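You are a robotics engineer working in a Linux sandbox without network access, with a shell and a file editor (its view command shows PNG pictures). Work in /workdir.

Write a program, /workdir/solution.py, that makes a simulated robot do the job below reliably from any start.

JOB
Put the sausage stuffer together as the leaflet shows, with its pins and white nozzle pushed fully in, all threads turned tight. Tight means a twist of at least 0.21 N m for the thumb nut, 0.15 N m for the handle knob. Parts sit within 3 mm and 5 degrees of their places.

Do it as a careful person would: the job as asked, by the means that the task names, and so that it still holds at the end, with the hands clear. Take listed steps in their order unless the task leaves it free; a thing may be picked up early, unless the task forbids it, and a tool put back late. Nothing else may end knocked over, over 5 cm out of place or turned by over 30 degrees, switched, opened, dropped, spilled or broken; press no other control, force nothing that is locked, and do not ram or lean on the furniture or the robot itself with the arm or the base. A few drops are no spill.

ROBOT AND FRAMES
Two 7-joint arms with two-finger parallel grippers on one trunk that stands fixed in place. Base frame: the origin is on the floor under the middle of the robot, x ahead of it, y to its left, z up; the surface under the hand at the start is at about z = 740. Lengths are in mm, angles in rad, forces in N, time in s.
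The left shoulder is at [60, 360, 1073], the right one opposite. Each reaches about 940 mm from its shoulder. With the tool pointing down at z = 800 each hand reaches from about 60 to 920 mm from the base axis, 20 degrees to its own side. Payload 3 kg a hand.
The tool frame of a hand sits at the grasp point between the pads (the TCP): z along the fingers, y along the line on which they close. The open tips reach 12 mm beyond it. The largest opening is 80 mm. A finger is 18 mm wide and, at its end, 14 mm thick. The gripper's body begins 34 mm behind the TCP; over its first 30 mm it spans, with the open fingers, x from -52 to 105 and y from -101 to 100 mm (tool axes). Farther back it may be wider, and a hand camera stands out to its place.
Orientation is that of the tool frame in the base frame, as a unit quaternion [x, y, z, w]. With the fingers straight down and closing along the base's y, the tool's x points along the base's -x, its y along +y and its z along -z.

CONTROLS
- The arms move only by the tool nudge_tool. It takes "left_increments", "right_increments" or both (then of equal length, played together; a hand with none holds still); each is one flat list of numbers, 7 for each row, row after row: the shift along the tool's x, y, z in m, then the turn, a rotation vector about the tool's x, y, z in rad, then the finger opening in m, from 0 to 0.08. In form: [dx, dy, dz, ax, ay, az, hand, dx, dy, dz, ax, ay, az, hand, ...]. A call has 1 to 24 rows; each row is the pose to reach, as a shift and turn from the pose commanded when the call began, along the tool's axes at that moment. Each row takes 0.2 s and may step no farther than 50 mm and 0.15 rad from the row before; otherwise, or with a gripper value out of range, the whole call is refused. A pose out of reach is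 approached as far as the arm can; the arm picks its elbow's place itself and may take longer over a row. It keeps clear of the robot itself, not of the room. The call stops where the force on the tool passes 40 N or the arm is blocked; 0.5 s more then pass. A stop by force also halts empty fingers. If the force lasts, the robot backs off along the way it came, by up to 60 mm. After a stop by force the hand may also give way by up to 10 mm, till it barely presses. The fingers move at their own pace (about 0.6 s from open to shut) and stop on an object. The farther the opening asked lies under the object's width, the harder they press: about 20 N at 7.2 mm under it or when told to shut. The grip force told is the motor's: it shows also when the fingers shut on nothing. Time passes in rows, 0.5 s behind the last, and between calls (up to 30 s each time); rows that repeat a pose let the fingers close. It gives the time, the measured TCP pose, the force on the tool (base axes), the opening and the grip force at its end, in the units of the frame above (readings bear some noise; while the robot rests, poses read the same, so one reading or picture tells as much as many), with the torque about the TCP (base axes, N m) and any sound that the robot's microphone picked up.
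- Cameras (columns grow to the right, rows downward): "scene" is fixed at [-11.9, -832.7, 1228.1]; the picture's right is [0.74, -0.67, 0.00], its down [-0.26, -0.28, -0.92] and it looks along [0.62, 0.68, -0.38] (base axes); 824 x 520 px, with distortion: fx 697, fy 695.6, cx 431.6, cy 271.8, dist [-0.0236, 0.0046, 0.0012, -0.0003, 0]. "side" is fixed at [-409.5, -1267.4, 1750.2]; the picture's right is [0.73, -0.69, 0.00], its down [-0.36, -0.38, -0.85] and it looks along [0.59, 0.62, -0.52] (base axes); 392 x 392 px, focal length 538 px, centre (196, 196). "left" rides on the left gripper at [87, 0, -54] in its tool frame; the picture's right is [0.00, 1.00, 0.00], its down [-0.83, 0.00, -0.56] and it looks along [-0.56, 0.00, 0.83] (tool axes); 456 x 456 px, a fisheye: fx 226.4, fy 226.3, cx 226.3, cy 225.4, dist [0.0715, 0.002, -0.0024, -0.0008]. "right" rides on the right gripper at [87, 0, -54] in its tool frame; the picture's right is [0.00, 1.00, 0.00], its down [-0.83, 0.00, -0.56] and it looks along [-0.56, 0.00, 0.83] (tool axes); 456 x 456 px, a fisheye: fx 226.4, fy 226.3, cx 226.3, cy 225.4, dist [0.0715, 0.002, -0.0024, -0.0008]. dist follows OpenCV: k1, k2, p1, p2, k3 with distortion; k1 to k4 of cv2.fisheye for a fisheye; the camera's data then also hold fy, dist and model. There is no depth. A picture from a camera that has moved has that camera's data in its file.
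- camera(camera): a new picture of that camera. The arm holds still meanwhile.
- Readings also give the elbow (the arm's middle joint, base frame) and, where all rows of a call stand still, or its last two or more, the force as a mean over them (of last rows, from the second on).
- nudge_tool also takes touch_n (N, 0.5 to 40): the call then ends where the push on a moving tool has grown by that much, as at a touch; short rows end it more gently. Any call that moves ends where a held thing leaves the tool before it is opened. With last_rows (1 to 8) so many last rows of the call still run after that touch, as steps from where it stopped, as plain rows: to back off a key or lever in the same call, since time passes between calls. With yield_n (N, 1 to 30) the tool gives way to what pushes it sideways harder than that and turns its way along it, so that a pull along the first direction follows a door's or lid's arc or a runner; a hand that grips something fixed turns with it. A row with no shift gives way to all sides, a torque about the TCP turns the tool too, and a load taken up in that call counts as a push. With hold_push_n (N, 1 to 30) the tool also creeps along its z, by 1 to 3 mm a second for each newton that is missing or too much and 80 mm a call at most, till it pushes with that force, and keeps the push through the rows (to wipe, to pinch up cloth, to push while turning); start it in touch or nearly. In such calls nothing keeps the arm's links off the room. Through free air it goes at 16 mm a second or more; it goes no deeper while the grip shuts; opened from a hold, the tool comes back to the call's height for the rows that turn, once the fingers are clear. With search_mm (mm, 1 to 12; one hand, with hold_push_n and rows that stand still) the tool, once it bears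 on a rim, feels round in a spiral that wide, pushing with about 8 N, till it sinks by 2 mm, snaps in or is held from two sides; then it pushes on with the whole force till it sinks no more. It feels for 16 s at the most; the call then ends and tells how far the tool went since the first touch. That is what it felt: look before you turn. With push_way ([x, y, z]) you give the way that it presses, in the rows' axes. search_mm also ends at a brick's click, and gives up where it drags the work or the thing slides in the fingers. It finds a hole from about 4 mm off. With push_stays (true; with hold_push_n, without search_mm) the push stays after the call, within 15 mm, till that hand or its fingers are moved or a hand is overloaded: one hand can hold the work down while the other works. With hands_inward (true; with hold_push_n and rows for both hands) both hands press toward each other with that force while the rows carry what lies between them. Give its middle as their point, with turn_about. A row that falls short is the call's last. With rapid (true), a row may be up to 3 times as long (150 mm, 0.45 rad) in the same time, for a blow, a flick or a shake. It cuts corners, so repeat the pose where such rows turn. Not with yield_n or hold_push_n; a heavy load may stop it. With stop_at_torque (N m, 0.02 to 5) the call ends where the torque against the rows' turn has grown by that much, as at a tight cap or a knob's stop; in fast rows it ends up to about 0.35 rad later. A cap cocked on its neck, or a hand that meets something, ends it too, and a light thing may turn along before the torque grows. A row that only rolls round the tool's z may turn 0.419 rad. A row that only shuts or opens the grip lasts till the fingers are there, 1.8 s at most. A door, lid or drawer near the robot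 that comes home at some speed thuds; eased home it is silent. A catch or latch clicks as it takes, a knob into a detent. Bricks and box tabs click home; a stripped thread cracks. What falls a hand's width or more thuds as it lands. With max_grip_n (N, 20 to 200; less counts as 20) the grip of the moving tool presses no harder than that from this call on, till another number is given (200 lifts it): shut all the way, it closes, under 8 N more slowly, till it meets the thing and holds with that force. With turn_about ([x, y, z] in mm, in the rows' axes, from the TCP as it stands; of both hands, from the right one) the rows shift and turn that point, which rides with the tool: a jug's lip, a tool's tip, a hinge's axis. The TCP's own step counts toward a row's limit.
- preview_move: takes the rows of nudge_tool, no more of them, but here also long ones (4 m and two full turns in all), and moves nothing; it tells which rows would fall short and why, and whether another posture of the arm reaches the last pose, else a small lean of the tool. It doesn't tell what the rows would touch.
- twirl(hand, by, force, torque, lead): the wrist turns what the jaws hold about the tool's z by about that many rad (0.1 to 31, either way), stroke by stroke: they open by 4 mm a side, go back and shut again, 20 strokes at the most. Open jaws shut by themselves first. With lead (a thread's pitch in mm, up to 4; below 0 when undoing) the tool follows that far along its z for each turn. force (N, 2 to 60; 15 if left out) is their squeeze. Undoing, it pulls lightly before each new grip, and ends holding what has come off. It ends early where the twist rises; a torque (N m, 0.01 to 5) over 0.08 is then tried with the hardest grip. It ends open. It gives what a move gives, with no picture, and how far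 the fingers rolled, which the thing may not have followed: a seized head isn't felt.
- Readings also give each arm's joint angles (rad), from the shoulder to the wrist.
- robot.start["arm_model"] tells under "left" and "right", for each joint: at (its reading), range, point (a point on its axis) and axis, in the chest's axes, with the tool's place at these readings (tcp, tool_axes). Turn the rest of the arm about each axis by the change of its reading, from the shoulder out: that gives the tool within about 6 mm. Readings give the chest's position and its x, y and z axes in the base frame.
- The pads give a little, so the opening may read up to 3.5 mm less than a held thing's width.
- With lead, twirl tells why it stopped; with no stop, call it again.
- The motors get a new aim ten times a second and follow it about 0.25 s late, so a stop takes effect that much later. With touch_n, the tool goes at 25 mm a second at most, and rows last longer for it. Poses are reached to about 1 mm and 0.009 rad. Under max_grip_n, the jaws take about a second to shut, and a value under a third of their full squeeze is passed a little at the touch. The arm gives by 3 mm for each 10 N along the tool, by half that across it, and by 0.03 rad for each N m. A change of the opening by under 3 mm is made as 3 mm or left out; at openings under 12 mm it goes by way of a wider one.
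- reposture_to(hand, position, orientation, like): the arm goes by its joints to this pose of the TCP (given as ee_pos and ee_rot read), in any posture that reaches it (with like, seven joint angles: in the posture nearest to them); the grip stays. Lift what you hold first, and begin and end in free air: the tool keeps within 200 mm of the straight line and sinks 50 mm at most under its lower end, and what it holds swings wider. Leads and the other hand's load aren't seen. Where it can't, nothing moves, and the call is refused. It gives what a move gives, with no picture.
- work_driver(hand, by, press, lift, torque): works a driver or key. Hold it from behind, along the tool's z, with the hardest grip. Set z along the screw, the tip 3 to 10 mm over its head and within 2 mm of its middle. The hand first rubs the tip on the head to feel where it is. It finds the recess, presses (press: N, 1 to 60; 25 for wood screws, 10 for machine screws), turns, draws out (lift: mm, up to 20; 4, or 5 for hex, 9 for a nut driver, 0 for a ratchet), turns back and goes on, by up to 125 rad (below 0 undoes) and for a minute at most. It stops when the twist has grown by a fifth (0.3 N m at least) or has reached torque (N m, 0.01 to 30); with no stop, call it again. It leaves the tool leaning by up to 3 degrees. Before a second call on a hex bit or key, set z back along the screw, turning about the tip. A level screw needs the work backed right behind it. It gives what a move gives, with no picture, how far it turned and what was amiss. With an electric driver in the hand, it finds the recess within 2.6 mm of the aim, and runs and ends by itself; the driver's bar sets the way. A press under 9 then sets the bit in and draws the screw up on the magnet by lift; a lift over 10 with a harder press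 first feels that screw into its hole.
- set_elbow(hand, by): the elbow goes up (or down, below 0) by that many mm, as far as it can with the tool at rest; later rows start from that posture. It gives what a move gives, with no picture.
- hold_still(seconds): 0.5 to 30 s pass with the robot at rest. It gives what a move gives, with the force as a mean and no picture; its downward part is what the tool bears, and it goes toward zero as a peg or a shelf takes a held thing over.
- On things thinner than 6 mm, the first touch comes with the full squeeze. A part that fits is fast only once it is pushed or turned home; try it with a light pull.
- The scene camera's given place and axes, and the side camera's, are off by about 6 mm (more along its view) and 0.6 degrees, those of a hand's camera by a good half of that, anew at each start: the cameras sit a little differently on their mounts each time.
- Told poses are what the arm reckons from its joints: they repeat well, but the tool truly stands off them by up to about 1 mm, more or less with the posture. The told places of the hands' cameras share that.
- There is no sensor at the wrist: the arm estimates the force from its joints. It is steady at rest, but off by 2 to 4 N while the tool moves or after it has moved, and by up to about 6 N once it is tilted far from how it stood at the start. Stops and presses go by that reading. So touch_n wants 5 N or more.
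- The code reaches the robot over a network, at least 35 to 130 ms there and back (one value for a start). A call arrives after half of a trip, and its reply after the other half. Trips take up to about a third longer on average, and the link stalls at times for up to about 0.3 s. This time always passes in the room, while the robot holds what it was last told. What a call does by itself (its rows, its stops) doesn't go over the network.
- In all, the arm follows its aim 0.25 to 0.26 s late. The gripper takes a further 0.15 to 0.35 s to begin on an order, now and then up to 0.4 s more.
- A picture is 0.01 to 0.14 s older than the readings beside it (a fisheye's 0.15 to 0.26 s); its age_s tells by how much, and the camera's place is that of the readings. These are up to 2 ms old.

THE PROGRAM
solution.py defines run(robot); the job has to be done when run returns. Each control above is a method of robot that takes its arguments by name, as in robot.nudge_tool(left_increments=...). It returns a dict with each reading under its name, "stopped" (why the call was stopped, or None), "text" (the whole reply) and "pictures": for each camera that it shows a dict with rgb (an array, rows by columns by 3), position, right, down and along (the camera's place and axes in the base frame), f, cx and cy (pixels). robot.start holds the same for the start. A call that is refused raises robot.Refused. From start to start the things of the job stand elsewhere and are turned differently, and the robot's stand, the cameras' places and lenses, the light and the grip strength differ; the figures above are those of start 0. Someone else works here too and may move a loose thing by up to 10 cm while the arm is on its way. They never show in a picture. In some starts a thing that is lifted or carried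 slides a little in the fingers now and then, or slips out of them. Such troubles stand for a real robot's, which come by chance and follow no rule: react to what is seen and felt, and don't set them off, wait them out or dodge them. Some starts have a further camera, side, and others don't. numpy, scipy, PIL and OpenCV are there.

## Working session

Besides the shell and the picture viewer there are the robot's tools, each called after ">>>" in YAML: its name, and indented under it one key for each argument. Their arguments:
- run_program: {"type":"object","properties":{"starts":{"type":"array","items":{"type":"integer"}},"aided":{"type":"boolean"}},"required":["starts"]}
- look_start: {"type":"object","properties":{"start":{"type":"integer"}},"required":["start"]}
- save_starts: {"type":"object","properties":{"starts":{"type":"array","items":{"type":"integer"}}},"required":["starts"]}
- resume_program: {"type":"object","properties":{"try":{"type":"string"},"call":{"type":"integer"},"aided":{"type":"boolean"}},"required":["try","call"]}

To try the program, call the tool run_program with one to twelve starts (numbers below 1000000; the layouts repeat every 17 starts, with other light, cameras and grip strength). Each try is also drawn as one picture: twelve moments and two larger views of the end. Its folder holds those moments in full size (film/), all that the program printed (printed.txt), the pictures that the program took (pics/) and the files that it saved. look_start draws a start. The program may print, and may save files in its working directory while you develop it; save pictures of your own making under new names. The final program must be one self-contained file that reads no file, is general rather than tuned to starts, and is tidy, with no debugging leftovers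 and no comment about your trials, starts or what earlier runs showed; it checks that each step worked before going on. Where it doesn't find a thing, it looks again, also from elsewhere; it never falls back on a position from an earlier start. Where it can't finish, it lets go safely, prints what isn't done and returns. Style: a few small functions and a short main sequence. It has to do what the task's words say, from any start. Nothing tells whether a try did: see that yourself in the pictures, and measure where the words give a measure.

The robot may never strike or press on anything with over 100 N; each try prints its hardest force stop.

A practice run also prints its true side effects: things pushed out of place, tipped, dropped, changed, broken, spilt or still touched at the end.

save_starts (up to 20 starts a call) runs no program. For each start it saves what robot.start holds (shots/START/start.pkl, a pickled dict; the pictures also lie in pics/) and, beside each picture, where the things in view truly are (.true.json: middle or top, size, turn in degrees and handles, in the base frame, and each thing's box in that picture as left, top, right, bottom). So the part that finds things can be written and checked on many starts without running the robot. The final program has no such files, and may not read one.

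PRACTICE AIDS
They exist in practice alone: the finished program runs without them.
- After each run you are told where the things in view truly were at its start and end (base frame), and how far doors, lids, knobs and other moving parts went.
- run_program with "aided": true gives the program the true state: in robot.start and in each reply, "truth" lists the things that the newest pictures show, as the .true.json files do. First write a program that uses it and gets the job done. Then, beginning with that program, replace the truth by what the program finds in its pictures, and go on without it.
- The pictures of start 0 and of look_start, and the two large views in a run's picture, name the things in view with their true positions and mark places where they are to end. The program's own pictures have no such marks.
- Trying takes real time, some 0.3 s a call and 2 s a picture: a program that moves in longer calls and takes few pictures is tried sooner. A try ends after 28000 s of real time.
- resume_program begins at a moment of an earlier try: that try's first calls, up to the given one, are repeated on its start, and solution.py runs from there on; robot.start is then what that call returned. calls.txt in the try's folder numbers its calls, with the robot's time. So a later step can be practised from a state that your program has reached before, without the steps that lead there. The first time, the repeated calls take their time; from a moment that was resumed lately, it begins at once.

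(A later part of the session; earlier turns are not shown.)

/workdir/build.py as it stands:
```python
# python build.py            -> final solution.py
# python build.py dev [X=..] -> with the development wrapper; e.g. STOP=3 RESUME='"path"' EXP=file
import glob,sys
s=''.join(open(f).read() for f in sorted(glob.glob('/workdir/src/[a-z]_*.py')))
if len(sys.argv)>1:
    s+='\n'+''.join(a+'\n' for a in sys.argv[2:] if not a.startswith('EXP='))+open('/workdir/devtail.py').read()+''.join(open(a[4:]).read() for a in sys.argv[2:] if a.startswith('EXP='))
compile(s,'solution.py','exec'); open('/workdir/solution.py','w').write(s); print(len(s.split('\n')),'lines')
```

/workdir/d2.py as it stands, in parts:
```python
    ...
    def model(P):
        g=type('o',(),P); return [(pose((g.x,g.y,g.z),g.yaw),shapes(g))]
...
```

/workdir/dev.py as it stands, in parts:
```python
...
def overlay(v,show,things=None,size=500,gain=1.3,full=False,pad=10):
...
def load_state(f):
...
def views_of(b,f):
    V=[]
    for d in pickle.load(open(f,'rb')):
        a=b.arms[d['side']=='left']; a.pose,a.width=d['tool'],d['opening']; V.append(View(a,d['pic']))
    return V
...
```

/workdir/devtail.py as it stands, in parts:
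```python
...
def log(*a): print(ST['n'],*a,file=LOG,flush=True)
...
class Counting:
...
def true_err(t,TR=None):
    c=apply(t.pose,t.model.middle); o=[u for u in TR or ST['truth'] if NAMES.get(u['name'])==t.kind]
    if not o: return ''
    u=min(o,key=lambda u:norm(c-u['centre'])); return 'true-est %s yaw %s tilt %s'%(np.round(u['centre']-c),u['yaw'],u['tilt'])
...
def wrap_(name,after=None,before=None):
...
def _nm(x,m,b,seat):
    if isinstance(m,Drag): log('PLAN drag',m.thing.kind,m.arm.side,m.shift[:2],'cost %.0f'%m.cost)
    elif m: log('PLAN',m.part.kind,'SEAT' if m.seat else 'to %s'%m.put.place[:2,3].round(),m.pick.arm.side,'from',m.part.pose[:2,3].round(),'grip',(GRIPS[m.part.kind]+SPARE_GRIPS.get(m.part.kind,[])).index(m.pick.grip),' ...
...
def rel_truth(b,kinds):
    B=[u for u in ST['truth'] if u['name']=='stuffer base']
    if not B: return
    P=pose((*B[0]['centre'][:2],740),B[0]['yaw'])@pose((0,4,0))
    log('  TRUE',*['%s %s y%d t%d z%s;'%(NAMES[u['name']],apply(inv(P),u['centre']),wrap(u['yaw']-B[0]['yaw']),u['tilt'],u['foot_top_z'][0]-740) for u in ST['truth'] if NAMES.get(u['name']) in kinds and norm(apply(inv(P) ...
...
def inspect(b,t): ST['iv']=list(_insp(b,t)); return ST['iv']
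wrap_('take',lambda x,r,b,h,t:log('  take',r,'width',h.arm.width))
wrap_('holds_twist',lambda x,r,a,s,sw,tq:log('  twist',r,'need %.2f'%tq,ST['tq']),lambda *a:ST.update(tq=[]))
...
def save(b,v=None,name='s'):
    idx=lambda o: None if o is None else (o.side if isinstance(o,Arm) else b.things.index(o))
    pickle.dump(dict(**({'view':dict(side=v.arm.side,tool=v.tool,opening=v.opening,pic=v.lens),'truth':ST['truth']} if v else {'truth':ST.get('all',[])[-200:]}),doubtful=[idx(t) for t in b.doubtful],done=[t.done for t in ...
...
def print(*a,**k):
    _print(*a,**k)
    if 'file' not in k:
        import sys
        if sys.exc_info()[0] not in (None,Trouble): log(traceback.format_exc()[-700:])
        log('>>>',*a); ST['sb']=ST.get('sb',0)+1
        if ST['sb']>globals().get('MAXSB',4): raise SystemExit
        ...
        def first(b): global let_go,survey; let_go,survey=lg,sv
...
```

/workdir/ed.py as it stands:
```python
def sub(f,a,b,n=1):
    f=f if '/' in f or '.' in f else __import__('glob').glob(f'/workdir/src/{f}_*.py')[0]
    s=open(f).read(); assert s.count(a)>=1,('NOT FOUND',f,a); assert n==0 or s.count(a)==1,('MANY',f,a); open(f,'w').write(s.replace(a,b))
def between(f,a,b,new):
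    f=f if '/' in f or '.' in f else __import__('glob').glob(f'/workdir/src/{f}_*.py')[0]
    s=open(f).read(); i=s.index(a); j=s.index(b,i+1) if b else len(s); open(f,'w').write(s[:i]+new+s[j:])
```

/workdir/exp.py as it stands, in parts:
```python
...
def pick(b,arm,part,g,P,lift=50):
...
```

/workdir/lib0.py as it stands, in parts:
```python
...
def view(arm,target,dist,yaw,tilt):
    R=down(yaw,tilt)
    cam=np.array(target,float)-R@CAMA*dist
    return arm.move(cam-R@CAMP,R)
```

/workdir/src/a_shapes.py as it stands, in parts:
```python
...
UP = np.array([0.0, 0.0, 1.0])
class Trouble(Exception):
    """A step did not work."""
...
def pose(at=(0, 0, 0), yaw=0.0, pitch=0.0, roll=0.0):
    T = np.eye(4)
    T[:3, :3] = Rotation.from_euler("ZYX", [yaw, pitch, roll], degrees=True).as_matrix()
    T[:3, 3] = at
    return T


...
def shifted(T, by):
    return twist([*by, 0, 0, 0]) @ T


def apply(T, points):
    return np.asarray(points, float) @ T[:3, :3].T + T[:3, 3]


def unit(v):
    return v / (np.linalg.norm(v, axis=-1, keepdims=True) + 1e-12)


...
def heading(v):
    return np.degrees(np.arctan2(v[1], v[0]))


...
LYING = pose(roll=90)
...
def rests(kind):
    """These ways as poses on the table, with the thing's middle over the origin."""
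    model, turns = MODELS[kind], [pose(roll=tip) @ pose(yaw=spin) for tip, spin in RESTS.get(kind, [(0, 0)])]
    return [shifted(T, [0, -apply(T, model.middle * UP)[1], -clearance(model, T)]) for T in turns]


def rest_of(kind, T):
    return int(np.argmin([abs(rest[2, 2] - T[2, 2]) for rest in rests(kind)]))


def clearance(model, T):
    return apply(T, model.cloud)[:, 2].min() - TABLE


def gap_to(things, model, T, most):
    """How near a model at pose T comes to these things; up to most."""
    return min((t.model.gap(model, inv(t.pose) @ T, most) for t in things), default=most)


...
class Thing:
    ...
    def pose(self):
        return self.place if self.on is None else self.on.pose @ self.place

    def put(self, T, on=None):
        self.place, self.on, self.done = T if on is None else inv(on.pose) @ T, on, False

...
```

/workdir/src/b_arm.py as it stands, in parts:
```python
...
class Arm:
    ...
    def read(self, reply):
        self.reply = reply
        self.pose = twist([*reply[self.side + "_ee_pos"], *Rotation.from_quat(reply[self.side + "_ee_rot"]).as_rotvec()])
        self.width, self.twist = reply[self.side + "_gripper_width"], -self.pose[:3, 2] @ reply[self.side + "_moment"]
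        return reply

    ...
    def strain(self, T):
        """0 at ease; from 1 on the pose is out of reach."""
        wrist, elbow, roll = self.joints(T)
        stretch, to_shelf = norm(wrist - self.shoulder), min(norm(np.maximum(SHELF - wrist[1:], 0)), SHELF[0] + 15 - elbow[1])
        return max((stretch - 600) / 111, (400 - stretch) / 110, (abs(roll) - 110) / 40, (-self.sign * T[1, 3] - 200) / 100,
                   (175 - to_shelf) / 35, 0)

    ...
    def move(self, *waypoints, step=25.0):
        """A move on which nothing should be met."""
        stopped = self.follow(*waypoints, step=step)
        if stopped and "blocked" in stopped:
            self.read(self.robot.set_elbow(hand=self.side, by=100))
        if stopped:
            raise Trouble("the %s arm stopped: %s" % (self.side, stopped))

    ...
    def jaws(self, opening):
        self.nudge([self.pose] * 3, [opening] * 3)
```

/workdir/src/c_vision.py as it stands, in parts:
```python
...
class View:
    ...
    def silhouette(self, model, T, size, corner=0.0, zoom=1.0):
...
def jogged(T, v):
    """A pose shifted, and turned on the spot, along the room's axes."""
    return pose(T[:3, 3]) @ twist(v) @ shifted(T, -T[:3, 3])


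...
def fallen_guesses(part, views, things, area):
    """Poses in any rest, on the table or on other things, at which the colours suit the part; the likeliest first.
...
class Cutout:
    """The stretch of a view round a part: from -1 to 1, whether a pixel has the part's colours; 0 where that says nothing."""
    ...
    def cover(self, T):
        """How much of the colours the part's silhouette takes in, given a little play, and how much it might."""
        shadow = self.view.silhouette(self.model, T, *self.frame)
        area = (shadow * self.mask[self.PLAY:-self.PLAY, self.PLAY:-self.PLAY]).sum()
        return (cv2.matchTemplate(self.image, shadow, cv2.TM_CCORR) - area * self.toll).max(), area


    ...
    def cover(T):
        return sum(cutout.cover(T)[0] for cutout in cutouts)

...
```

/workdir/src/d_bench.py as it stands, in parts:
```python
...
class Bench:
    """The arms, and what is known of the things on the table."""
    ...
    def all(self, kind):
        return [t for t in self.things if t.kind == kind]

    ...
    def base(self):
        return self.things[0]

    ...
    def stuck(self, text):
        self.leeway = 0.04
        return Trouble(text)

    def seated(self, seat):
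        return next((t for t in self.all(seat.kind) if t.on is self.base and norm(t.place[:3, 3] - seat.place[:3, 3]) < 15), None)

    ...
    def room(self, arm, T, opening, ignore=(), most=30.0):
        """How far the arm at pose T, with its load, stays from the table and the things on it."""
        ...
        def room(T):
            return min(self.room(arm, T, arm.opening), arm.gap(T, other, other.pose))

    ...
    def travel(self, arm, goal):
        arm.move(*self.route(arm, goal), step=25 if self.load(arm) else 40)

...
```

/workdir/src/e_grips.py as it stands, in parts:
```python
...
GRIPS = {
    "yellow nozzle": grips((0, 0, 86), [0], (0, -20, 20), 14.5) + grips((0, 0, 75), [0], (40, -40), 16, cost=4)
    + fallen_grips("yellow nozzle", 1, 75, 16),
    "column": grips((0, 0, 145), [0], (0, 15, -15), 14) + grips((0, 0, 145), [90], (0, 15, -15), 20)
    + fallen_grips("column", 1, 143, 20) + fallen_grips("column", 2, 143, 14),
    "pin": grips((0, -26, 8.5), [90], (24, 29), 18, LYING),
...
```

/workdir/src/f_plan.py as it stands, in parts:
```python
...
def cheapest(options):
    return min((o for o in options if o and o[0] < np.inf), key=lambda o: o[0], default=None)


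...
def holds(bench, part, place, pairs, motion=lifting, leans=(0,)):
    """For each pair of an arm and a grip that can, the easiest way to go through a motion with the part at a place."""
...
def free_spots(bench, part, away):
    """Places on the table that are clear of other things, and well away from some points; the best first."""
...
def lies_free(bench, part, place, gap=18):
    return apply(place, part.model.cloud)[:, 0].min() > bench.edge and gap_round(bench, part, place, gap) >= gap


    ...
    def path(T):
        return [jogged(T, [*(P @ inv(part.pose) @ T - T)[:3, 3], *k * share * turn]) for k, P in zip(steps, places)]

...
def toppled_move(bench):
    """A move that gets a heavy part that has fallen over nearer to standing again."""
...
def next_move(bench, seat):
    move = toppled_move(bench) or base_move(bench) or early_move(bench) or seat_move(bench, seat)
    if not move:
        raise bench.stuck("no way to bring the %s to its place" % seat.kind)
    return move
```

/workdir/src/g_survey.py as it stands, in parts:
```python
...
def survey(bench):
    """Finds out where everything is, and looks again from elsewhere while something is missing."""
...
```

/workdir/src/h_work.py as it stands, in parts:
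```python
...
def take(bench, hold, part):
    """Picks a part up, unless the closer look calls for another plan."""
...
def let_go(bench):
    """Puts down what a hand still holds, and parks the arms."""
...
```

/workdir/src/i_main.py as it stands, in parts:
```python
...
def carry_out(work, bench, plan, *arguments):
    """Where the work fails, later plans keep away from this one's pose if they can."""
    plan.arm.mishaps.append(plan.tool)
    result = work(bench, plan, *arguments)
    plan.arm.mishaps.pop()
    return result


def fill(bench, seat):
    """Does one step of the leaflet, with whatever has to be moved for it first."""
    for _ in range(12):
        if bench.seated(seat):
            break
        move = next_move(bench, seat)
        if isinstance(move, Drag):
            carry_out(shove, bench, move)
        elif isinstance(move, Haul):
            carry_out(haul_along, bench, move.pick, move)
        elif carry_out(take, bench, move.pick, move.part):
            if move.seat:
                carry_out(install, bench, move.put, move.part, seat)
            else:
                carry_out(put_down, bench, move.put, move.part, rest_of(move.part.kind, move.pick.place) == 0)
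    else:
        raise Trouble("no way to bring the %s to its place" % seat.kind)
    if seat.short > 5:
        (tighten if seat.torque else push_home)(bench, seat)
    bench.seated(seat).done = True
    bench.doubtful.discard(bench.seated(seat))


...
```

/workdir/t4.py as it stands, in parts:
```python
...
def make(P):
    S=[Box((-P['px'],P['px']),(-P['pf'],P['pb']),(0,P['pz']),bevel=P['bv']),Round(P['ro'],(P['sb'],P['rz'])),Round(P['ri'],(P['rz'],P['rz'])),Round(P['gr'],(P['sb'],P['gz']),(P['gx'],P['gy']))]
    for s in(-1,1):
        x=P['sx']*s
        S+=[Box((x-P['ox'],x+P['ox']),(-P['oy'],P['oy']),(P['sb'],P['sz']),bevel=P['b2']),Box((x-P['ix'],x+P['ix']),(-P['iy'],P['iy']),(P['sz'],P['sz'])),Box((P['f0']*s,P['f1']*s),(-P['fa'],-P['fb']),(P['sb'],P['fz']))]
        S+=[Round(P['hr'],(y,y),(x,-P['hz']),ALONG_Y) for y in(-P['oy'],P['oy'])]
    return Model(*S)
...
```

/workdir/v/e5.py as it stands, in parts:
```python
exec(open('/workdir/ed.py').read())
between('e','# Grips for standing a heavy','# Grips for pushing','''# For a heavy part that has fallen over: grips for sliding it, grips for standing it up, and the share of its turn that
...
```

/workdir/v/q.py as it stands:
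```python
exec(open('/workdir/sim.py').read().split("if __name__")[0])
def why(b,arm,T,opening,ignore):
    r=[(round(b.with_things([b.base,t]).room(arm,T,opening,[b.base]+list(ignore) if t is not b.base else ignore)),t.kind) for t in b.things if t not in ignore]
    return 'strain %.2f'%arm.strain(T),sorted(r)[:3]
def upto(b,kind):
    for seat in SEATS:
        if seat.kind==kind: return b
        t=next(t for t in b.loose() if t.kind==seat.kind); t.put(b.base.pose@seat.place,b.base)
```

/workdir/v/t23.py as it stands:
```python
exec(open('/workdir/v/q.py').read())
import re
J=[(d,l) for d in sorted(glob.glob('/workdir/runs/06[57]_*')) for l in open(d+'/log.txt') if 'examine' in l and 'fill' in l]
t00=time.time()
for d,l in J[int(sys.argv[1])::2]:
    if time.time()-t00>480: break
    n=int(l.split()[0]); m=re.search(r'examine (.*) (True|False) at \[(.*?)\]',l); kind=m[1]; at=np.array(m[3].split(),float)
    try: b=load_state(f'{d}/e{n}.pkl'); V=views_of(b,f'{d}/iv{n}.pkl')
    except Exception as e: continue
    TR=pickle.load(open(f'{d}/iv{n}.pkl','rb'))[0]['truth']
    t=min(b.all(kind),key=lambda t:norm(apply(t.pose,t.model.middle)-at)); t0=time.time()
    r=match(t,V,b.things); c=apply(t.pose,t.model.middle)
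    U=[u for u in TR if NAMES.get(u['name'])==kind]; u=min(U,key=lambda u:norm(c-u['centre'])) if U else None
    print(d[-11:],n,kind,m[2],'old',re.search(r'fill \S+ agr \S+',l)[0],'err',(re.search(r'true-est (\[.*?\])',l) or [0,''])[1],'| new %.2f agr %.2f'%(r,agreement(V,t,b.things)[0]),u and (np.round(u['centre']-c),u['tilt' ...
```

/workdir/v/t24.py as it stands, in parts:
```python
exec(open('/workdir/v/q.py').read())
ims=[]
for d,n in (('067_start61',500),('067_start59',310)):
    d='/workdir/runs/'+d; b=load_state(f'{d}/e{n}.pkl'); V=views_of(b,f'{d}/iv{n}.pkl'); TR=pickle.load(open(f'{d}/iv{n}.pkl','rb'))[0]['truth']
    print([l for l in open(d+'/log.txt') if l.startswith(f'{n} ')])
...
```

```bash
cd /workdir && export OMP_NUM_THREADS=1 && cat > v/t25.py <<'EOF'
exec(open('/workdir/v/q.py').read())
d,n='/workdir/runs/067_start61',500
b=load_state(f'{d}/e{n}.pkl'); V=views_of(b,f'{d}/iv{n}.pkl'); t=max(b.all('pin'),key=lambda t:t.pose[2,3]); print(heading(t.pose[:,2]))
P=pose((545,-95,764),-4)@LYING; print(heading(P[:,2])); mid=apply(t.pose,t.model.middle)[:2]
G=list(itertools.islice(fallen_guesses(t,V,b.things,np.array([mid-50,mid+50])),400)); t.put(G[0]); print(len(G),apply(G[0],t.model.middle))
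C=[Cutout(v,t,b.things) for v in V]; print([np.round(c.cover(P)) for c in C], gap_to([o for o in b.things if o is not t],t.model,P,12))
print([(i,apply(T,t.model.middle).round(),round(heading(T[:,2])),round(sum(c.cover(T)[0] for c in C))) for i,T in enumerate(G) if abs(T[2,2])<.5 and abs(T[2,3]-764)<3][:30])
for dx in (-4,-2,0,2,4): print([round(gap_to([o for o in b.things if o is not t],t.model,shifted(P,[dx,dy,0]),12),1) for dy in (-4,0,4)])
EOF
python v/t25.py
```

```text
-90.0
-94.0
337 [540.08 -94.   764.  ]
[array([ 66., 627.]), array([ 549., 1829.]), array([ 111., 1736.])] -2.8833867512895317
[(0, array([540., -94., 764.]), -110, 713), (1, array([540., -94., 764.]), -100, 982), (4, array([536., -94., 764.]), -80, 1105), (7, array([536., -94., 764.]), -90, 869), (9, array([524., -98., 764.]), -40, 1193), (10, array([ 532., -122.,  764.]), 70, 390), (12, array([544., -98., 764.]), -120, 187), (13, array([528., -98., 764.]), -50, 1180), (15, array([ 524., -102.,  764.]), -30, 1117), (16, array([ 544., -122.,  764.]), 120, 560), (18, array([ 536., -122.,  764.]), 80, 505), (21, array([536., -94., 764.]), -70, 1121), (22, array([ 540., -122.,  764.]), 100, 713), (23, array([ 540., -122.,  764.]), 110, 678), (27, array([528., -94., 764.]), -60, 1341), (28, array([ 528., -122.,  764.]), 50, 138), (29, array([ 536., -122.,  764.]), 90, 656), (30, array([ 528., -122.,  764.]), 60, 275), (31, array([ 552., -122.,  764.]), 140, -135), (38, array([ 548., -126.,  764.]), 130, 50), (39, array([548., -98., 764.]), -130, -119), (40, array([ 552., -118.,  764.]), 150, -67), (44, array([ 516., -106.,  764.]), -10, 1000), (46, array([ 520., -118.,  764.]), 20, 455), (47, array([ 516., -110.,  764.]), 0, 819), (49, array([ 524., -106.,  764.]), -20, 871), (51, array([ 524., -118.,  764.]),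 40, 280), (53, array([ 516., -114.,  764.]), 10, 611), (54, array([ 520., -118.,  764.]), 30, 422), (56, array([ 552., -102.,  764.]), -150, -376)]
[np.float64(-2.9), np.float64(-2.9), np.float64(-2.9)]
[np.float64(-2.9), np.float64(-2.9), np.float64(-2.9)]
[np.float64(-2.9), np.float64(-2.9), np.float64(-2.9)]
[np.float64(-2.9), np.float64(-2.9), np.float64(-3.7)]
[np.float64(-2.9), np.float64(-2.9), np.float64(-3.9)]
```

```bash
cd /workdir && export OMP_NUM_THREADS=1 && cat >> v/t25.py <<'EOF'
t.put(P); print([np.r_[a.mount[:3],np.degrees(a.mount[3:])].round(1) for a in b.arms],V[0].arm.side)
cv2.imwrite('/workdir/v/a.jpg',np.hstack([overlay(v,[t,b.base],b.things,size=420) for v in V]))
EOF
python v/t25.py | tail -1; grep SURVEY runs/067_start61/log.txt | head -4
```

```text
[array([ 0.7,  0.8,  1.7, -0.3,  0.1,  0.2]), array([-2.6,  2.8, -8.7,  0. ,  0.2, -0. ])] right
29 SURVEY done t 39/122 [ 0.7  1.3  1.4 -0.2  0.1  0.1] [-2.8  2.9 -9.1  0.2  0.3 -0.0]
85 SURVEY done t 153/235 [ 0.7  1.0  1.1 -0.3  0.1  0.1] [-2.3  3.1 -8.7  0.2  0.2 -0.0]
525 SURVEY done t 837/1048 [ 0.1  0.5  0.8 -0.3  0.2  0.2] [-1.9  2.5 -9.8  0.0  0.1 -0.1]
620 SURVEY done t 1004/1197 [ 0.7  0.9  0.8 -0.2  0.1  0.1] [-2.2  2.8 -9.5  0.2  0.2 -0.0]Traceback (most recent call last):
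  File "/workdir/v/t25.py", line 10, in <module>
    cv2.imwrite('/workdir/v/a.jpg',np.hstack([overlay(v,[t,b.base],b.things,size=420) for v in V]))
                                   ~~~~~~~~~^^^^^^^^^^^^^^^^^^^^^^^^^^^^^^^^^^^^^^^^^^^^^^^^^^^^^^
    return _nx.concatenate(arrs, 1, dtype=dtype, casting=casting)
           ~~~~~~~~~~~~~~~^^^^^^^^^^^^^^^^^^^^^^^^^^^^^^^^^^^^^^^
ValueError: all the input array dimensions except for the concatenation axis must match exactly, but along dimension 0, the array at index 0 has size 256 and the array at index 1 has size 332
```

View /workdir/v/a.jpg

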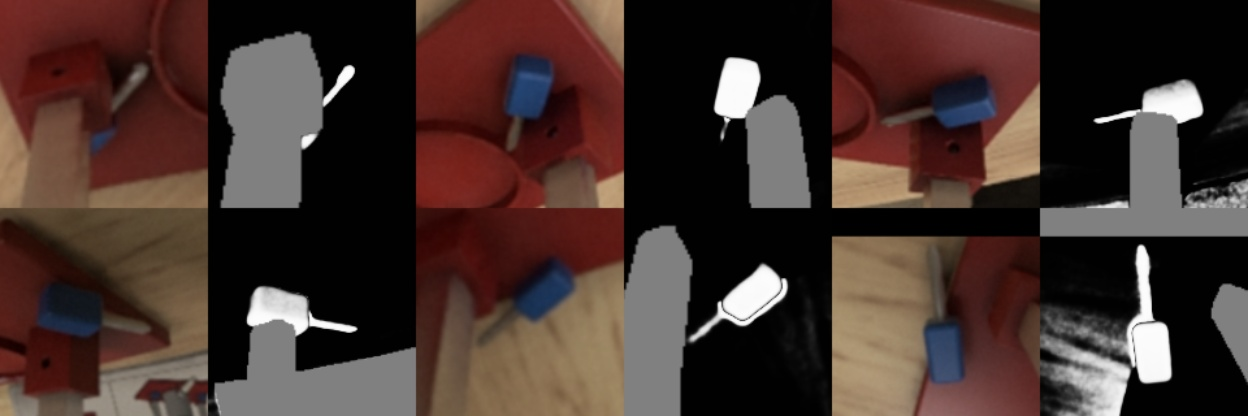

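```bash
cd /workdir && export OMP_NUM_THREADS=1 && sed -i 's/overlay(v,\[t,b.base\],b.things,size=420)/cv2.resize(overlay(v,[t],b.things,size=420,pad=30),(400,400))/' v/t25.py && python v/t25.py | tail -1
```

```text
[array([ 0.7,  0.8,  1.7, -0.3,  0.1,  0.2]), array([-2.6,  2.8, -8.7,  0. ,  0.2, -0. ])] right
```

View /workdir/v/a.jpg

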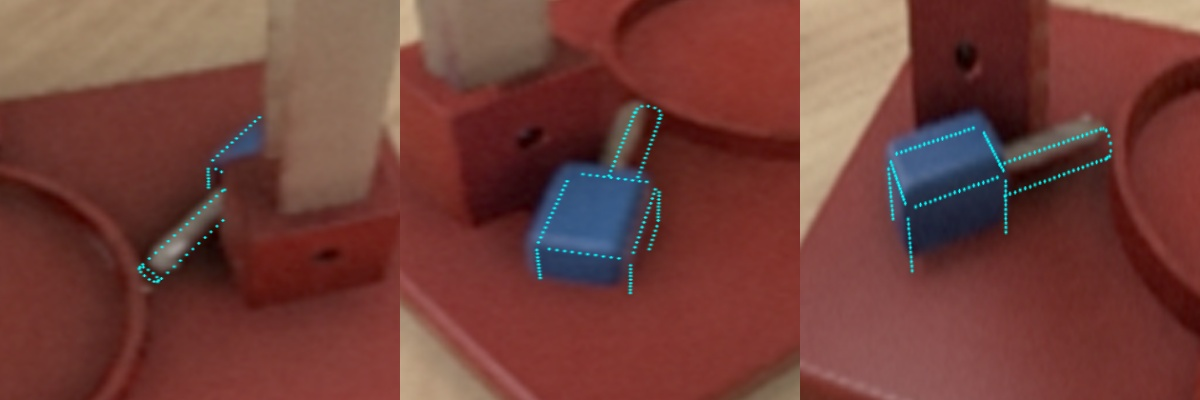

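```bash
cd /workdir && export OMP_NUM_THREADS=1 && cat >> v/t25.py <<'EOF'
R=[]
for c in C:
    sh=np.pad(c.view.silhouette(t.model,P,*c.frame),5); g=(128+127*c.image).astype(np.uint8); R.append(np.dstack([g,g,(255*sh).astype(np.uint8)])); print(c.frame,c.toll.max())
cv2.imwrite('/workdir/v/a.jpg',cv2.resize(np.hstack(R),None,fx=2,fy=2))
EOF
python v/t25.py | tail -3
```

```text
(150, array([178.03,  90.78]), np.float64(1.8086557571941582)) 0.02445559067202603
(150, array([178.22, 132.38]), np.float64(1.447582327854598)) 0.038177144506065394
(150, array([164.47, 168.98]), np.float64(1.2363671041240154)) 0.05233534655698874
```

View /workdir/v/a.jpg

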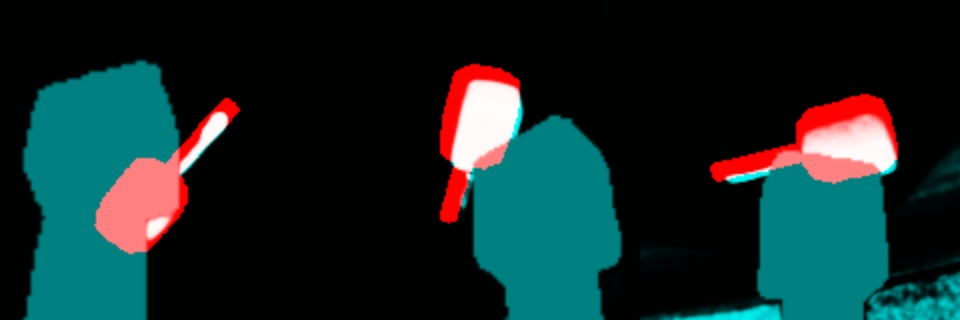

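```bash
cd /workdir && export OMP_NUM_THREADS=1 && sed -i "s/^t00=/J=[j for j in J if not any(s in j[0] for s in ('t45','t46','t59','t61','t43')) and 'True' in j[1]][::2]\nt00=/" v/t23.py && (python v/t23.py 0 > /tmp/a0.txt 2>&1 & python v/t23.py 1 > /tmp/a1.txt 2>&1; wait); sort /tmp/a0.txt /tmp/a1.txt | sed 's/array//; s/  */ /g; s/True old//' | cut -c5-140; python v/t21.py | cut -c1-400
```

```text
start39 124 handle  fill 0.57 agr 0.61/558 err [-1.0 -0.0 0.0] | new 0.27 agr 0.61 (([-1., -0., 0.]), 0) tip 0 3s
start47 826 knob  fill 0.86 agr 0.59/268 err [0.0 0.0 0.0] | new 0.87 agr 0.60 (([0., 0., 0.]), 0) tip 0 2s
start47 981 knob  fill 0.77 agr 0.40/383 err [1.0 0.0 0.0] | new 0.75 agr 0.40 (([1., 0., 0.]), 0) tip 0 2s
start49 1280 nut  fill 0.72 agr 0.36/409 err [ 1.0 -1.0 -0.0] | new 0.71 agr 0.36 (([ 1., -1., -0.]), 90) tip 90 4s
start49 1349 nut  fill 0.75 agr 0.41/405 err [-0.0 -1.0 -0.0] | new 0.74 agr 0.41 (([-0., -1., -0.]), 90) tip 90 20s
start49 1410 nut  fill 0.77 agr 0.41/389 err [-1.0 1.0 -0.0] | new 0.77 agr 0.41 (([-1., 1., -0.]), 90) tip 90 12s
start49 1475 nut  fill 0.73 agr 0.31/396 err [-1.0 -1.0 0.0] | new 0.70 agr 0.28 (([-1., 0., 0.]), 180) tip 180 4s
start49 1535 nut  fill 0.76 agr 0.41/409 err [-2.0 -1.0 -0.0] | new 0.76 agr 0.41 (([-2., -1., -0.]), 90) tip 90 5s
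start49 619 nut  fill 0.72 agr 0.44/451 err [-0.0 -1.0 0.0] | new 0.72 agr 0.43 (([-1., -1., 0.]), 0) tip 0 4s
start49 686 nut  fill 0.70 agr 0.45/393 err [-1.0 -1.0 0.0] | new 0.70 agr 0.44 (([-1., -1., 0.]), 0) tip 0 4s
start49 755 nut  fill 0.71 agr 0.43/395 err [-1.0 -0.0 0.0] | new 0.71 agr 0.44 (([-1., -0., 0.]), 0) tip 0 4s
start49 818 nut  fill 0.71 agr 0.45/393 err [-1.0 -1.0 0.0] | new 0.72 agr 0.46 (([-1., -1., 0.]), 0) tip 0 4s
start49 924 nut  fill 0.74 agr 0.46/403 err [-2.0 -0.0 -1.0] | new 0.75 agr 0.45 (([-2., -0., -1.]), 51) tip 51 7s
start49 969 nut  fill 0.78 agr 0.45/400 err [-1.0 1.0 0.0] | new 0.80 agr 0.45 (([-1., 1., 0.]), 0) tip 0 5s
start50 287 pin  fill 0.62 agr 0.44/508 err [-3.0 1.0 0.0] | new 0.56 agr 0.42 (([-2., 1., 0.]), 0) tip 90 13s
start51 307 pin  fill 0.45 agr 0.42/441 err [0.0 0.0 0.0] | new 0.25 agr 0.39 (([ 1., -1., 0.]), 0) tip 90 7s
start53 404 pin  fill 0.60 agr 0.35/442 err [-1.0 -2.0 0.0] | new 0.62 agr 0.38 (([-1., -0., 0.]), 0) tip 90 3s
start53 597 pin  fill 0.63 agr 0.31/461 err [-0.0 2.0 1.0] | new 0.59 agr 0.35 (([-1., -0., 1.]), 90) tip 90 4s
start55 258 pin  fill 0.72 agr 0.58/374 err [0.0 1.0 0.0] | new 0.72 agr 0.58 (([0., 1., 0.]), 0) tip 90 7s
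start55 469 pin  fill 0.61 agr 0.36/527 err [ 1.0 -1.0 0.0] | new 0.60 agr 0.44 (([-0., -0., 0.]), 0) tip 90 3s
start58 518 cover  fill 0.78 agr 0.54/1173 err [0.0 0.0 0.0] | new 0.76 agr 0.53 (([0., 0., 0.]), 0) tip 0 6s
start62 479 plunger  fill 0.25 agr 0.57/985 err [ 0.0 1.0 -1.0] | new 0.24 agr 0.56 (([ 0., 1., -1.]), 100) tip 100 9s
start62 561 plunger  fill 0.29 agr 0.55/980 err [-0.0 1.0 -1.0] | new 0.27 agr 0.55 (([-0., 1., -1.]), 100) tip 100 10s
start62 644 plunger  fill 0.28 agr 0.55/982 err [ 0.0 1.0 -1.0] | new 0.27 agr 0.55 (([ 0., 1., -1.]), 100) tip 100 11s
start62 725 plunger  fill 0.29 agr 0.55/980 err [-0.0 1.0 -1.0] | new 0.28 agr 0.55 (([-0., 1., -1.]), 100) tip 100 11s
plunger [np.float64(5.0), np.float64(12.0), np.float64(10.2), np.float64(12.0)] [np.float64(14.1), np.float64(11.8), np.float64(14.1), np.float64(11.8)]
plunger [np.float64(12.0), np.float64(12.0), np.float64(12.0), np.float64(12.0)] [np.float64(3.5), np.float64(1.1), np.float64(3.5), np.float64(1.1)]
barrel [np.float64(2.0), np.float64(9.5), np.float64(2.0), np.float64(9.5)] [np.float64(3.7), np.float64(3.7), np.float64(4.1), np.float64(4.1)]
barrel [np.float64(-21.0), np.float64(-21.0), np.float64(-21.0), np.float64(-21.0)] [np.float64(28.6), np.float64(28.6), np.float64(29.0), np.float64(29.0)]
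[array([ 54.,  33., 758.]), array([-54.,  33., 758.])]
barrel Counter({'no': 18, 'slide': 7, 'up': 5})
-169:n1 -156:n1 -132:n1 -124:n1 -117:n1 -116:n1 -94:s2 -79:u0 -75:n1 -62:s2 -35:n1 -14:n1 -13:n1 1:s1 17:s1 21:n3 27:n1 76:n1 78:u0 81:n1 88:s1 89:n1 96:n1 117:s0 142:u0 144:n1 144:s0 156:u0 176:n1 176:u0
[(96, 'no', [663, -340], 1), (-75, 'no', [629, -365], 1), (89, 'no', [715, -363], 1), (176, 'no', [661, -551], 1), (144, 'no', [662, -343], 1), (-124, 'no', [567, -341], 1), (-35, 'no', [684, -215], 1), (-14, 'no', [604, -230], 1), (-117, 'no', [695, -323], 1), (27, 'no', [775, -243], 1), (-13, 'no', [838, -326], 1), (81, 'no', [873, -311], 1)]
plunger Counter({'up': 19, 'slide': 8, 'no': 3})
-177:s1 -174:u0 -162:u0 -151:u0 -129:u1 -111:u1 -96:n17 -86:u1 -81:u0 -79:u1 -70:s2 -59:n1 -58:u0 -56:n1 -32:s1 -20:s2 -2:u0 4:s2 16:s3 22:u1 26:s2 26:u1 58:u1 64:u1 66:u0 72:s3 105:u1 105:u1 117:u1 137:u1
[(-56, 'no', [513, -376], 1), (-96, 'no', [918, -375], 17), (-59, 'no', [715, -337], 1)]
```

```bash
cd /workdir && export OMP_NUM_THREADS=1 && cat > /tmp/e3.py <<'EOF'
exec(open('/workdir/ed.py').read())
between('i','def fill(bench, seat):','    if seat.short > 5:','''def make(bench, move):
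    if isinstance(move, Drag):
        carry_out(shove, bench, move)
    elif isinstance(move, Haul):
        carry_out(haul_along, bench, move.pick, move)
    elif carry_out(take, bench, move.pick, move.part):
        if move.seat:
            carry_out(install, bench, move.put, move.part, move.seat)
        else:
            carry_out(put_down, bench, move.put, move.part, rest_of(move.part.kind, move.pick.place) == 0)


def fill(bench, seat):
    """Does one step of the leaflet, with whatever has to be moved for it first."""
    for _ in range(12):
        if bench.seated(seat):
            break
        make(bench, next_move(bench, seat))
    else:
        raise Trouble("no way to bring the %s to its place" % seat.kind)
''')
sub('devtail.py','''    elif m: log('PLAN',m.part.kind,'SEAT\'''','''    elif isinstance(m,Haul): log('PLAN haul',m.part.kind,m.pick.arm.side,'from',m.part.pose[:2,3].round(),'hd %.0f'%heading(m.part.pose[:,2]),'to',m.place[:2,3].round(),'up %.1f'%m.place[2,2],'tilts',[round(np.degrees(np.arccos(-T[2,2]))) for T in (m.path[0],m.path[-1])],'cost %.0f'%m.cost)
    elif m: log('PLAN',m.part.kind,'SEAT\'''')
sub('devtail.py','''wrap_('take',''','''wrap_('press_home',lambda x,r,b,h,s:(log('  pressed'),rel_truth(b,{'pin'})))
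wrap_('take',''')
EOF
python /tmp/e3.py; cat > v/x_top.py <<'EOF'

def experiment(R):
    rng=np.random.default_rng(int(R.start['left_ee_pos'][0]*1000+R.start['right_ee_pos'][1]*10)%100000+5)
    b=Bench(R); survey(b)
    for kind in rng.permutation(['barrel','plunger']):
        t,=b.all(kind)
        h=cheapest(x._replace(cost=x.cost+x.grip.cost) for x in holds(b,t,t.pose,itertools.product(b.arms,GRIPS[t.kind])))
        try:
            if not h or not take(b,h,t): log('SKIP',t.kind); continue
        except Trouble as e: log('TROUBLE0',e)
        else:
            a=h.arm; spots=list(itertools.islice(free_spots(b,t,[b.base.pose[:3,3]]),8)); ok=False
            for _ in range(300):
                s=spots[rng.integers(len(spots))]; ax=pose(yaw=rng.uniform(0,360))[:3,0]; ang=np.radians(50 if kind=='barrel' else 32)
                P=jogged(a.pose,np.r_[0,0,0,ax*ang]); Q=P@t.place; d=s-Q[:3,3]; d[2]=4-clearance(t.model,Q); P=shifted(P,d)
                lie=pose(s,heading(Q[:,2])+90)@rests(kind)[1 if kind=='plunger' else 2]; lie=shifted(lie,unit(Q[:3,2]*[1,1,0])*(120 if kind=='plunger' else 90))
                if a.strain(P)<.9 and b.room(a,P,50)>8 and lies_free(b,t,lie,5): ok=True; break
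            if not ok: log('NO SPOT'); let_go(b); continue
            try:
                b.travel(a,P); a.jaws(80 if kind=='plunger' else 40); a.move(a.pose@pose(-70*UP),step=45); a.read(R.hold_still(seconds=2))
            except Trouble as e: log('TROUBLE1',e)
            t.put(lie if t.on else t.pose)
        log('DROP',t.kind,t.pose[:3,3]); t.put(shifted(t.pose,[60,60,0]))
        for tries in range(3):
            try:
                let_go(b); survey(b)
                for _ in range(5):
                    if abs(t.pose[2,2])>.5: break
                    save(b,None,'p'); m=toppled_move(b); _nm(0,m,b,None)
                    if not m: raise b.stuck('no move')
                    make(b,m)
                log('RECOVERED',t.kind,'up %.2f'%t.pose[2,2],true_err(t)); break
            except Trouble as e: log('TROUBLE',e)
        else: log('GAVE UP')
    let_go(b)
EOF
python build.py dev EXP=v/x_top.py MAXT=2400 MAXCALLS=700
```

```text
2134 lines
```

>>> run_program:
  starts: [0,1,3,4,7,12]
  aided: true

```text
start 0: the program ran to its end; ended at 367 s after 160 calls; force stops 0; side effects: none; picture: runs/068_start0/film.png
truly, at the start (base frame, mm): stuffer base middle [636.0, -150.0, 768.0], turned -90.0 degrees; column middle [728.0, 148.0, 834.0], turned -109.0 degrees; lock pin middle [516.0, -224.0, 748.0], turned -177.0 degrees; column middle [710.0, 96.0, 834.0], turned -109.0 degrees; lock pin middle [435.0, -8.0, 748.0], turned 150.0 degrees; stuffer barrel middle [634.0, -367.0, 797.0], turned 118.0 degrees; wide nozzle middle [646.0, 126.0, 770.0], turned -91.0 degrees; plunger middle [551.0, -572.0, 850.0], turned -177.0 degrees; barrel cover middle [476.0, -403.0, 754.0], turned -132.0 degrees; cross bar middle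 [583.0, 258.0, 746.0], turned 7.0 degrees; plunger handle middle [465.0, 115.0, 748.0], turned 150.0 degrees; narrow nozzle middle [692.0, 46.0, 827.0], turned -109.0 degrees; thumb nut middle [497.0, -21.0, 751.0], turned -103.0 degrees; thumb nut middle [759.0, -83.0, 751.0], turned -55.0 degrees; handle knob middle [473.0, -93.0, 752.0], turned 7.0 degrees; parts holder middle [676.0, 113.0, 767.0], turned -109.0 degrees
truly, at the end (base frame, mm): stuffer base middle [636.0, -150.0, 768.0], turned -90.0 degrees; column middle [728.0, 148.0, 834.0], turned -109.0 degrees; lock pin middle [516.0, -224.0, 748.0], turned -177.0 degrees; column middle [710.0, 96.0, 834.0], turned -109.0 degrees; lock pin middle [435.0, -8.0, 748.0], turned 150.0 degrees; stuffer barrel middle [691.0, -363.0, 777.0], turned -134.0 degrees; wide nozzle middle [646.0, 126.0, 770.0], turned -91.0 degrees; plunger middle [723.0, -477.0, 850.0], turned -176.0 degrees; barrel cover middle [476.0, -403.0, 754.0], turned -132.0 degrees; cross bar middle [583.0, 258.0, 746.0], turned 7.0 degrees; plunger handle middle [465.0, 115.0, 748.0], turned 150.0 degrees; narrow nozzle middle [692.0, 46.0, 827.0], turned -109.0 degrees; thumb nut middle [497.0, -21.0, 751.0], turned -103.0 degrees; thumb nut middle [759.0, -83.0, 751.0], turned -55.0 degrees; handle knob middle [473.0, -93.0, 752.0], turned 7.0 degrees

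start 1: the program ran to its end; ended at 445 s after 196 calls; force stops 0; side effects: none; picture: runs/068_start1/film.png
truly, at the start (base frame, mm): stuffer base middle [672.0, -140.0, 768.0], turned -88.0 degrees; column middle [717.0, 186.0, 834.0], turned -62.0 degrees; lock pin middle [783.0, -255.0, 748.0], turned -177.0 degrees; column middle [742.0, 137.0, 834.0], turned -62.0 degrees; lock pin middle [520.0, -208.0, 748.0], turned -161.0 degrees; stuffer barrel middle [785.0, -389.0, 797.0], turned 152.0 degrees; wide nozzle middle [677.0, 112.0, 770.0], turned -44.0 degrees; plunger middle [774.0, -552.0, 850.0], turned -82.0 degrees; barrel cover middle [625.0, -469.0, 754.0], turned -129.0 degrees; cross bar middle [580.0, 130.0, 746.0], turned -90.0 degrees; plunger handle middle [511.0, 185.0, 748.0], turned -112.0 degrees; narrow nozzle middle [767.0, 90.0, 827.0], turned -62.0 degrees; thumb nut middle [469.0, 60.0, 751.0], turned 55.0 degrees; thumb nut middle [550.0, -277.0, 751.0], turned 175.0 degrees; handle knob middle [483.0, -311.0, 752.0], turned 136.0 degrees; parts holder middle [707.0, 125.0, 767.0], turned -62.0 degrees
truly, at the end (base frame, mm): stuffer base middle [672.0, -140.0, 768.0], turned -88.0 degrees; column middle [717.0, 186.0, 834.0], turned -62.0 degrees; lock pin middle [783.0, -255.0, 748.0], turned -177.0 degrees; column middle [742.0, 137.0, 834.0], turned -62.0 degrees; lock pin middle [520.0, -208.0, 748.0], turned -161.0 degrees; stuffer barrel middle [751.0, -409.0, 777.0], turned -170.0 degrees; wide nozzle middle [677.0, 112.0, 770.0], turned -44.0 degrees; plunger middle [539.0, -584.0, 850.0], turned -89.0 degrees; barrel cover middle [625.0, -469.0, 754.0], turned -129.0 degrees; cross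 bar middle [580.0, 130.0, 746.0], turned -90.0 degrees; plunger handle middle [511.0, 185.0, 748.0], turned -112.0 degrees; narrow nozzle middle [767.0, 90.0, 827.0], turned -62.0 degrees; thumb nut middle [469.0, 60.0, 751.0], turned 55.0 degrees; thumb nut middle [550.0, -277.0, 751.0], turned 175.0 degrees; handle knob middle [483.0, -311.0, 752.0], turned 136.0 degrees

start 3: the program ran to its end; ended at 332 s after 156 calls; force stops 0; side effects: none; picture: runs/068_start3/film.png
truly, at the start (base frame, mm): stuffer base middle [679.0, -23.0, 768.0], turned -175.0 degrees; column middle [767.0, 331.0, 834.0], turned -86.0 degrees; lock pin middle [660.0, 144.0, 748.0], turned -111.0 degrees; column middle [770.0, 277.0, 834.0], turned -86.0 degrees; lock pin middle [508.0, -87.0, 748.0], turned -176.0 degrees; stuffer barrel middle [734.0, -260.0, 797.0], turned 140.0 degrees; wide nozzle middle [700.0, 279.0, 770.0], turned -68.0 degrees; plunger middle [633.0, -487.0, 850.0], turned -130.0 degrees; barrel cover middle [569.0, -200.0, 754.0], turned 64.0 degrees; cross bar middle [560.0, 303.0, 746.0], turned 105.0 degrees; plunger handle middle [462.0, 80.0, 748.0], turned -110.0 degrees; narrow nozzle middle [774.0, 224.0, 827.0], turned -86.0 degrees; thumb nut middle [418.0, -334.0, 751.0], turned -104.0 degrees; thumb nut middle [505.0, -312.0, 751.0], turned 120.0 degrees; handle knob middle [473.0, -255.0, 752.0], turned -11.0 degrees; parts holder middle [733.0, 279.0, 767.0], turned -86.0 degrees
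truly, at the end (base frame, mm): stuffer base middle [679.0, -23.0, 768.0], turned -175.0 degrees; column middle [767.0, 331.0, 834.0], turned -86.0 degrees; lock pin middle [660.0, 144.0, 748.0], turned -111.0 degrees; column middle [770.0, 277.0, 834.0], turned -86.0 degrees; lock pin middle [508.0, -87.0, 748.0], turned -176.0 degrees; stuffer barrel middle [778.0, -507.0, 777.0], turned -165.0 degrees; wide nozzle middle [700.0, 279.0, 770.0], turned -68.0 degrees; plunger middle [617.0, -532.0, 850.0], turned -107.0 degrees; barrel cover middle [569.0, -200.0, 754.0], turned 64.0 degrees; cross bar middle [560.0, 303.0, 746.0], turned 105.0 degrees; plunger handle middle [462.0, 80.0, 748.0], turned -110.0 degrees; narrow nozzle middle [774.0, 224.0, 827.0], turned -86.0 degrees; thumb nut middle [418.0, -334.0, 751.0], turned -104.0 degrees; thumb nut middle [505.0, -312.0, 751.0], turned 120.0 degrees; handle knob middle [473.0, -255.0, 752.0], turned -11.0 degrees

start 4: the program ran to its end; ended at 304 s after 152 calls; force stops 0; side effects: none; picture: runs/068_start4/film.png
truly, at the start (base frame, mm): stuffer base middle [552.0, -14.0, 768.0], turned -171.0 degrees; column middle [686.0, 276.0, 834.0], turned -102.0 degrees; lock pin middle [431.0, 132.0, 748.0], turned -62.0 degrees; column middle [675.0, 222.0, 834.0], turned -102.0 degrees; lock pin middle [580.0, 116.0, 748.0], turned 85.0 degrees; stuffer barrel middle [575.0, -247.0, 797.0], turned 8.0 degrees; wide nozzle middle [608.0, 244.0, 770.0], turned -83.0 degrees; plunger middle [667.0, -421.0, 850.0], turned -65.0 degrees; barrel cover middle [430.0, -297.0, 754.0], turned 171.0 degrees; cross bar middle [521.0, 269.0, 746.0], turned 87.0 degrees; plunger handle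 middle [430.0, 225.0, 748.0], turned 43.0 degrees; narrow nozzle middle [664.0, 170.0, 827.0], turned -102.0 degrees; thumb nut middle [419.0, -196.0, 751.0], turned -114.0 degrees; thumb nut middle [359.0, -189.0, 751.0], turned -90.0 degrees; handle knob middle [579.0, -421.0, 752.0], turned 156.0 degrees; leaflet middle [857.0, -119.0, 873.0], turned -98.0 degrees
truly, at the end (base frame, mm): stuffer base middle [552.0, -14.0, 768.0], turned -171.0 degrees; column middle [686.0, 276.0, 834.0], turned -102.0 degrees; lock pin middle [431.0, 132.0, 748.0], turned -62.0 degrees; column middle [675.0, 222.0, 834.0], turned -102.0 degrees; lock pin middle [580.0, 116.0, 748.0], turned 85.0 degrees; stuffer barrel middle [710.0, -196.0, 777.0], turned 168.0 degrees; wide nozzle middle [608.0, 244.0, 770.0], turned -83.0 degrees; plunger middle [492.0, -508.0, 850.0], turned -71.0 degrees; barrel cover middle [430.0, -297.0, 754.0], turned 171.0 degrees; cross bar middle [521.0, 269.0, 746.0], turned 87.0 degrees; plunger handle middle [430.0, 225.0, 748.0], turned 43.0 degrees; narrow nozzle middle [664.0, 170.0, 827.0], turned -102.0 degrees; thumb nut middle [419.0, -196.0, 751.0], turned -114.0 degrees; thumb nut middle [359.0, -189.0, 751.0], turned -90.0 degrees; handle knob middle [579.0, -421.0, 752.0], turned 156.0 degrees

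start 7: the program ran to its end; ended at 352 s after 160 calls; force stops 0; side effects: none; picture: runs/068_start7/film.png
truly, at the start (base frame, mm): stuffer base middle [740.0, -74.0, 768.0], turned 106.0 degrees; column middle [785.0, 253.0, 834.0], turned -102.0 degrees; lock pin middle [578.0, -41.0, 748.0], turned -101.0 degrees; column middle [773.0, 199.0, 834.0], turned -102.0 degrees; lock pin middle [478.0, 44.0, 748.0], turned -176.0 degrees; stuffer barrel middle [624.0, -341.0, 797.0], turned -18.0 degrees; wide nozzle middle [706.0, 221.0, 770.0], turned -83.0 degrees; plunger middle [800.0, -375.0, 850.0], turned 97.0 degrees; barrel cover middle [589.0, -487.0, 754.0], turned -77.0 degrees; cross bar middle [578.0, 241.0, 746.0], turned 87.0 degrees; plunger handle middle [486.0, 279.0, 748.0], turned 10.0 degrees; narrow nozzle middle [762.0, 148.0, 827.0], turned -102.0 degrees; thumb nut middle [814.0, -249.0, 751.0], turned 81.0 degrees; thumb nut middle [600.0, -229.0, 751.0], turned 104.0 degrees; handle knob middle [489.0, -159.0, 752.0], turned -158.0 degrees; parts holder middle [738.0, 212.0, 767.0], turned -102.0 degrees
truly, at the end (base frame, mm): stuffer base middle [740.0, -74.0, 768.0], turned 106.0 degrees; column middle [785.0, 253.0, 834.0], turned -102.0 degrees; lock pin middle [578.0, -41.0, 748.0], turned -101.0 degrees; column middle [773.0, 199.0, 834.0], turned -102.0 degrees; lock pin middle [478.0, 44.0, 748.0], turned -176.0 degrees; stuffer barrel middle [686.0, -357.0, 777.0], turned -151.0 degrees; wide nozzle middle [706.0, 221.0, 770.0], turned -83.0 degrees; plunger middle [670.0, -617.0, 850.0], turned 81.0 degrees; barrel cover middle [589.0, -487.0, 754.0], turned -77.0 degrees; cross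 bar middle [578.0, 241.0, 746.0], turned 87.0 degrees; plunger handle middle [486.0, 279.0, 748.0], turned 10.0 degrees; narrow nozzle middle [762.0, 148.0, 827.0], turned -102.0 degrees; thumb nut middle [814.0, -249.0, 751.0], turned 81.0 degrees; thumb nut middle [600.0, -229.0, 751.0], turned 104.0 degrees; handle knob middle [489.0, -159.0, 752.0], turned -158.0 degrees

start 12: the program ran to its end; ended at 433 s after 210 calls; force stops 0; side effects: none; picture: runs/068_start12/film.png
truly, at the start (base frame, mm): stuffer base middle [701.0, -156.0, 768.0], turned -90.0 degrees; column middle [711.0, 137.0, 834.0], turned -83.0 degrees; lock pin middle [476.0, -256.0, 748.0], turned -109.0 degrees; column middle [718.0, 82.0, 834.0], turned -83.0 degrees; lock pin middle [465.0, -4.0, 748.0], turned -72.0 degrees; stuffer barrel middle [708.0, -432.0, 797.0], turned 109.0 degrees; wide nozzle middle [648.0, 81.0, 770.0], turned -65.0 degrees; plunger middle [705.0, -595.0, 850.0], turned -30.0 degrees; barrel cover middle [523.0, -376.0, 754.0], turned -81.0 degrees; cross bar middle [514.0, 139.0, 746.0], turned -126.0 degrees; plunger handle middle [652.0, 260.0, 748.0], turned -76.0 degrees; narrow nozzle middle [724.0, 29.0, 827.0], turned -83.0 degrees; thumb nut middle [518.0, -99.0, 751.0], turned -80.0 degrees; thumb nut middle [534.0, -187.0, 751.0], turned -88.0 degrees; handle knob middle [429.0, -364.0, 752.0], turned -108.0 degrees; parts holder middle [680.0, 83.0, 767.0], turned -83.0 degrees
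truly, at the end (base frame, mm): stuffer base middle [701.0, -156.0, 768.0], turned -90.0 degrees; column middle [711.0, 137.0, 834.0], turned -83.0 degrees; lock pin middle [476.0, -256.0, 748.0], turned -109.0 degrees; column middle [718.0, 82.0, 834.0], turned -83.0 degrees; lock pin middle [465.0, -4.0, 748.0], turned -72.0 degrees; stuffer barrel middle [629.0, -505.0, 797.0], turned 156.0 degrees; wide nozzle middle [648.0, 81.0, 770.0], turned -65.0 degrees; plunger middle [527.0, -585.0, 850.0], turned -2.0 degrees; barrel cover middle [523.0, -376.0, 754.0], turned -81.0 degrees; cross bar middle [514.0, 139.0, 746.0], turned -126.0 degrees; plunger handle middle [652.0, 260.0, 748.0], turned -76.0 degrees; narrow nozzle middle [724.0, 29.0, 827.0], turned -83.0 degrees; thumb nut middle [518.0, -99.0, 751.0], turned -80.0 degrees; thumb nut middle [534.0, -187.0, 751.0], turned -88.0 degrees; handle knob middle [429.0, -364.0, 752.0], turned -108.0 degrees
```

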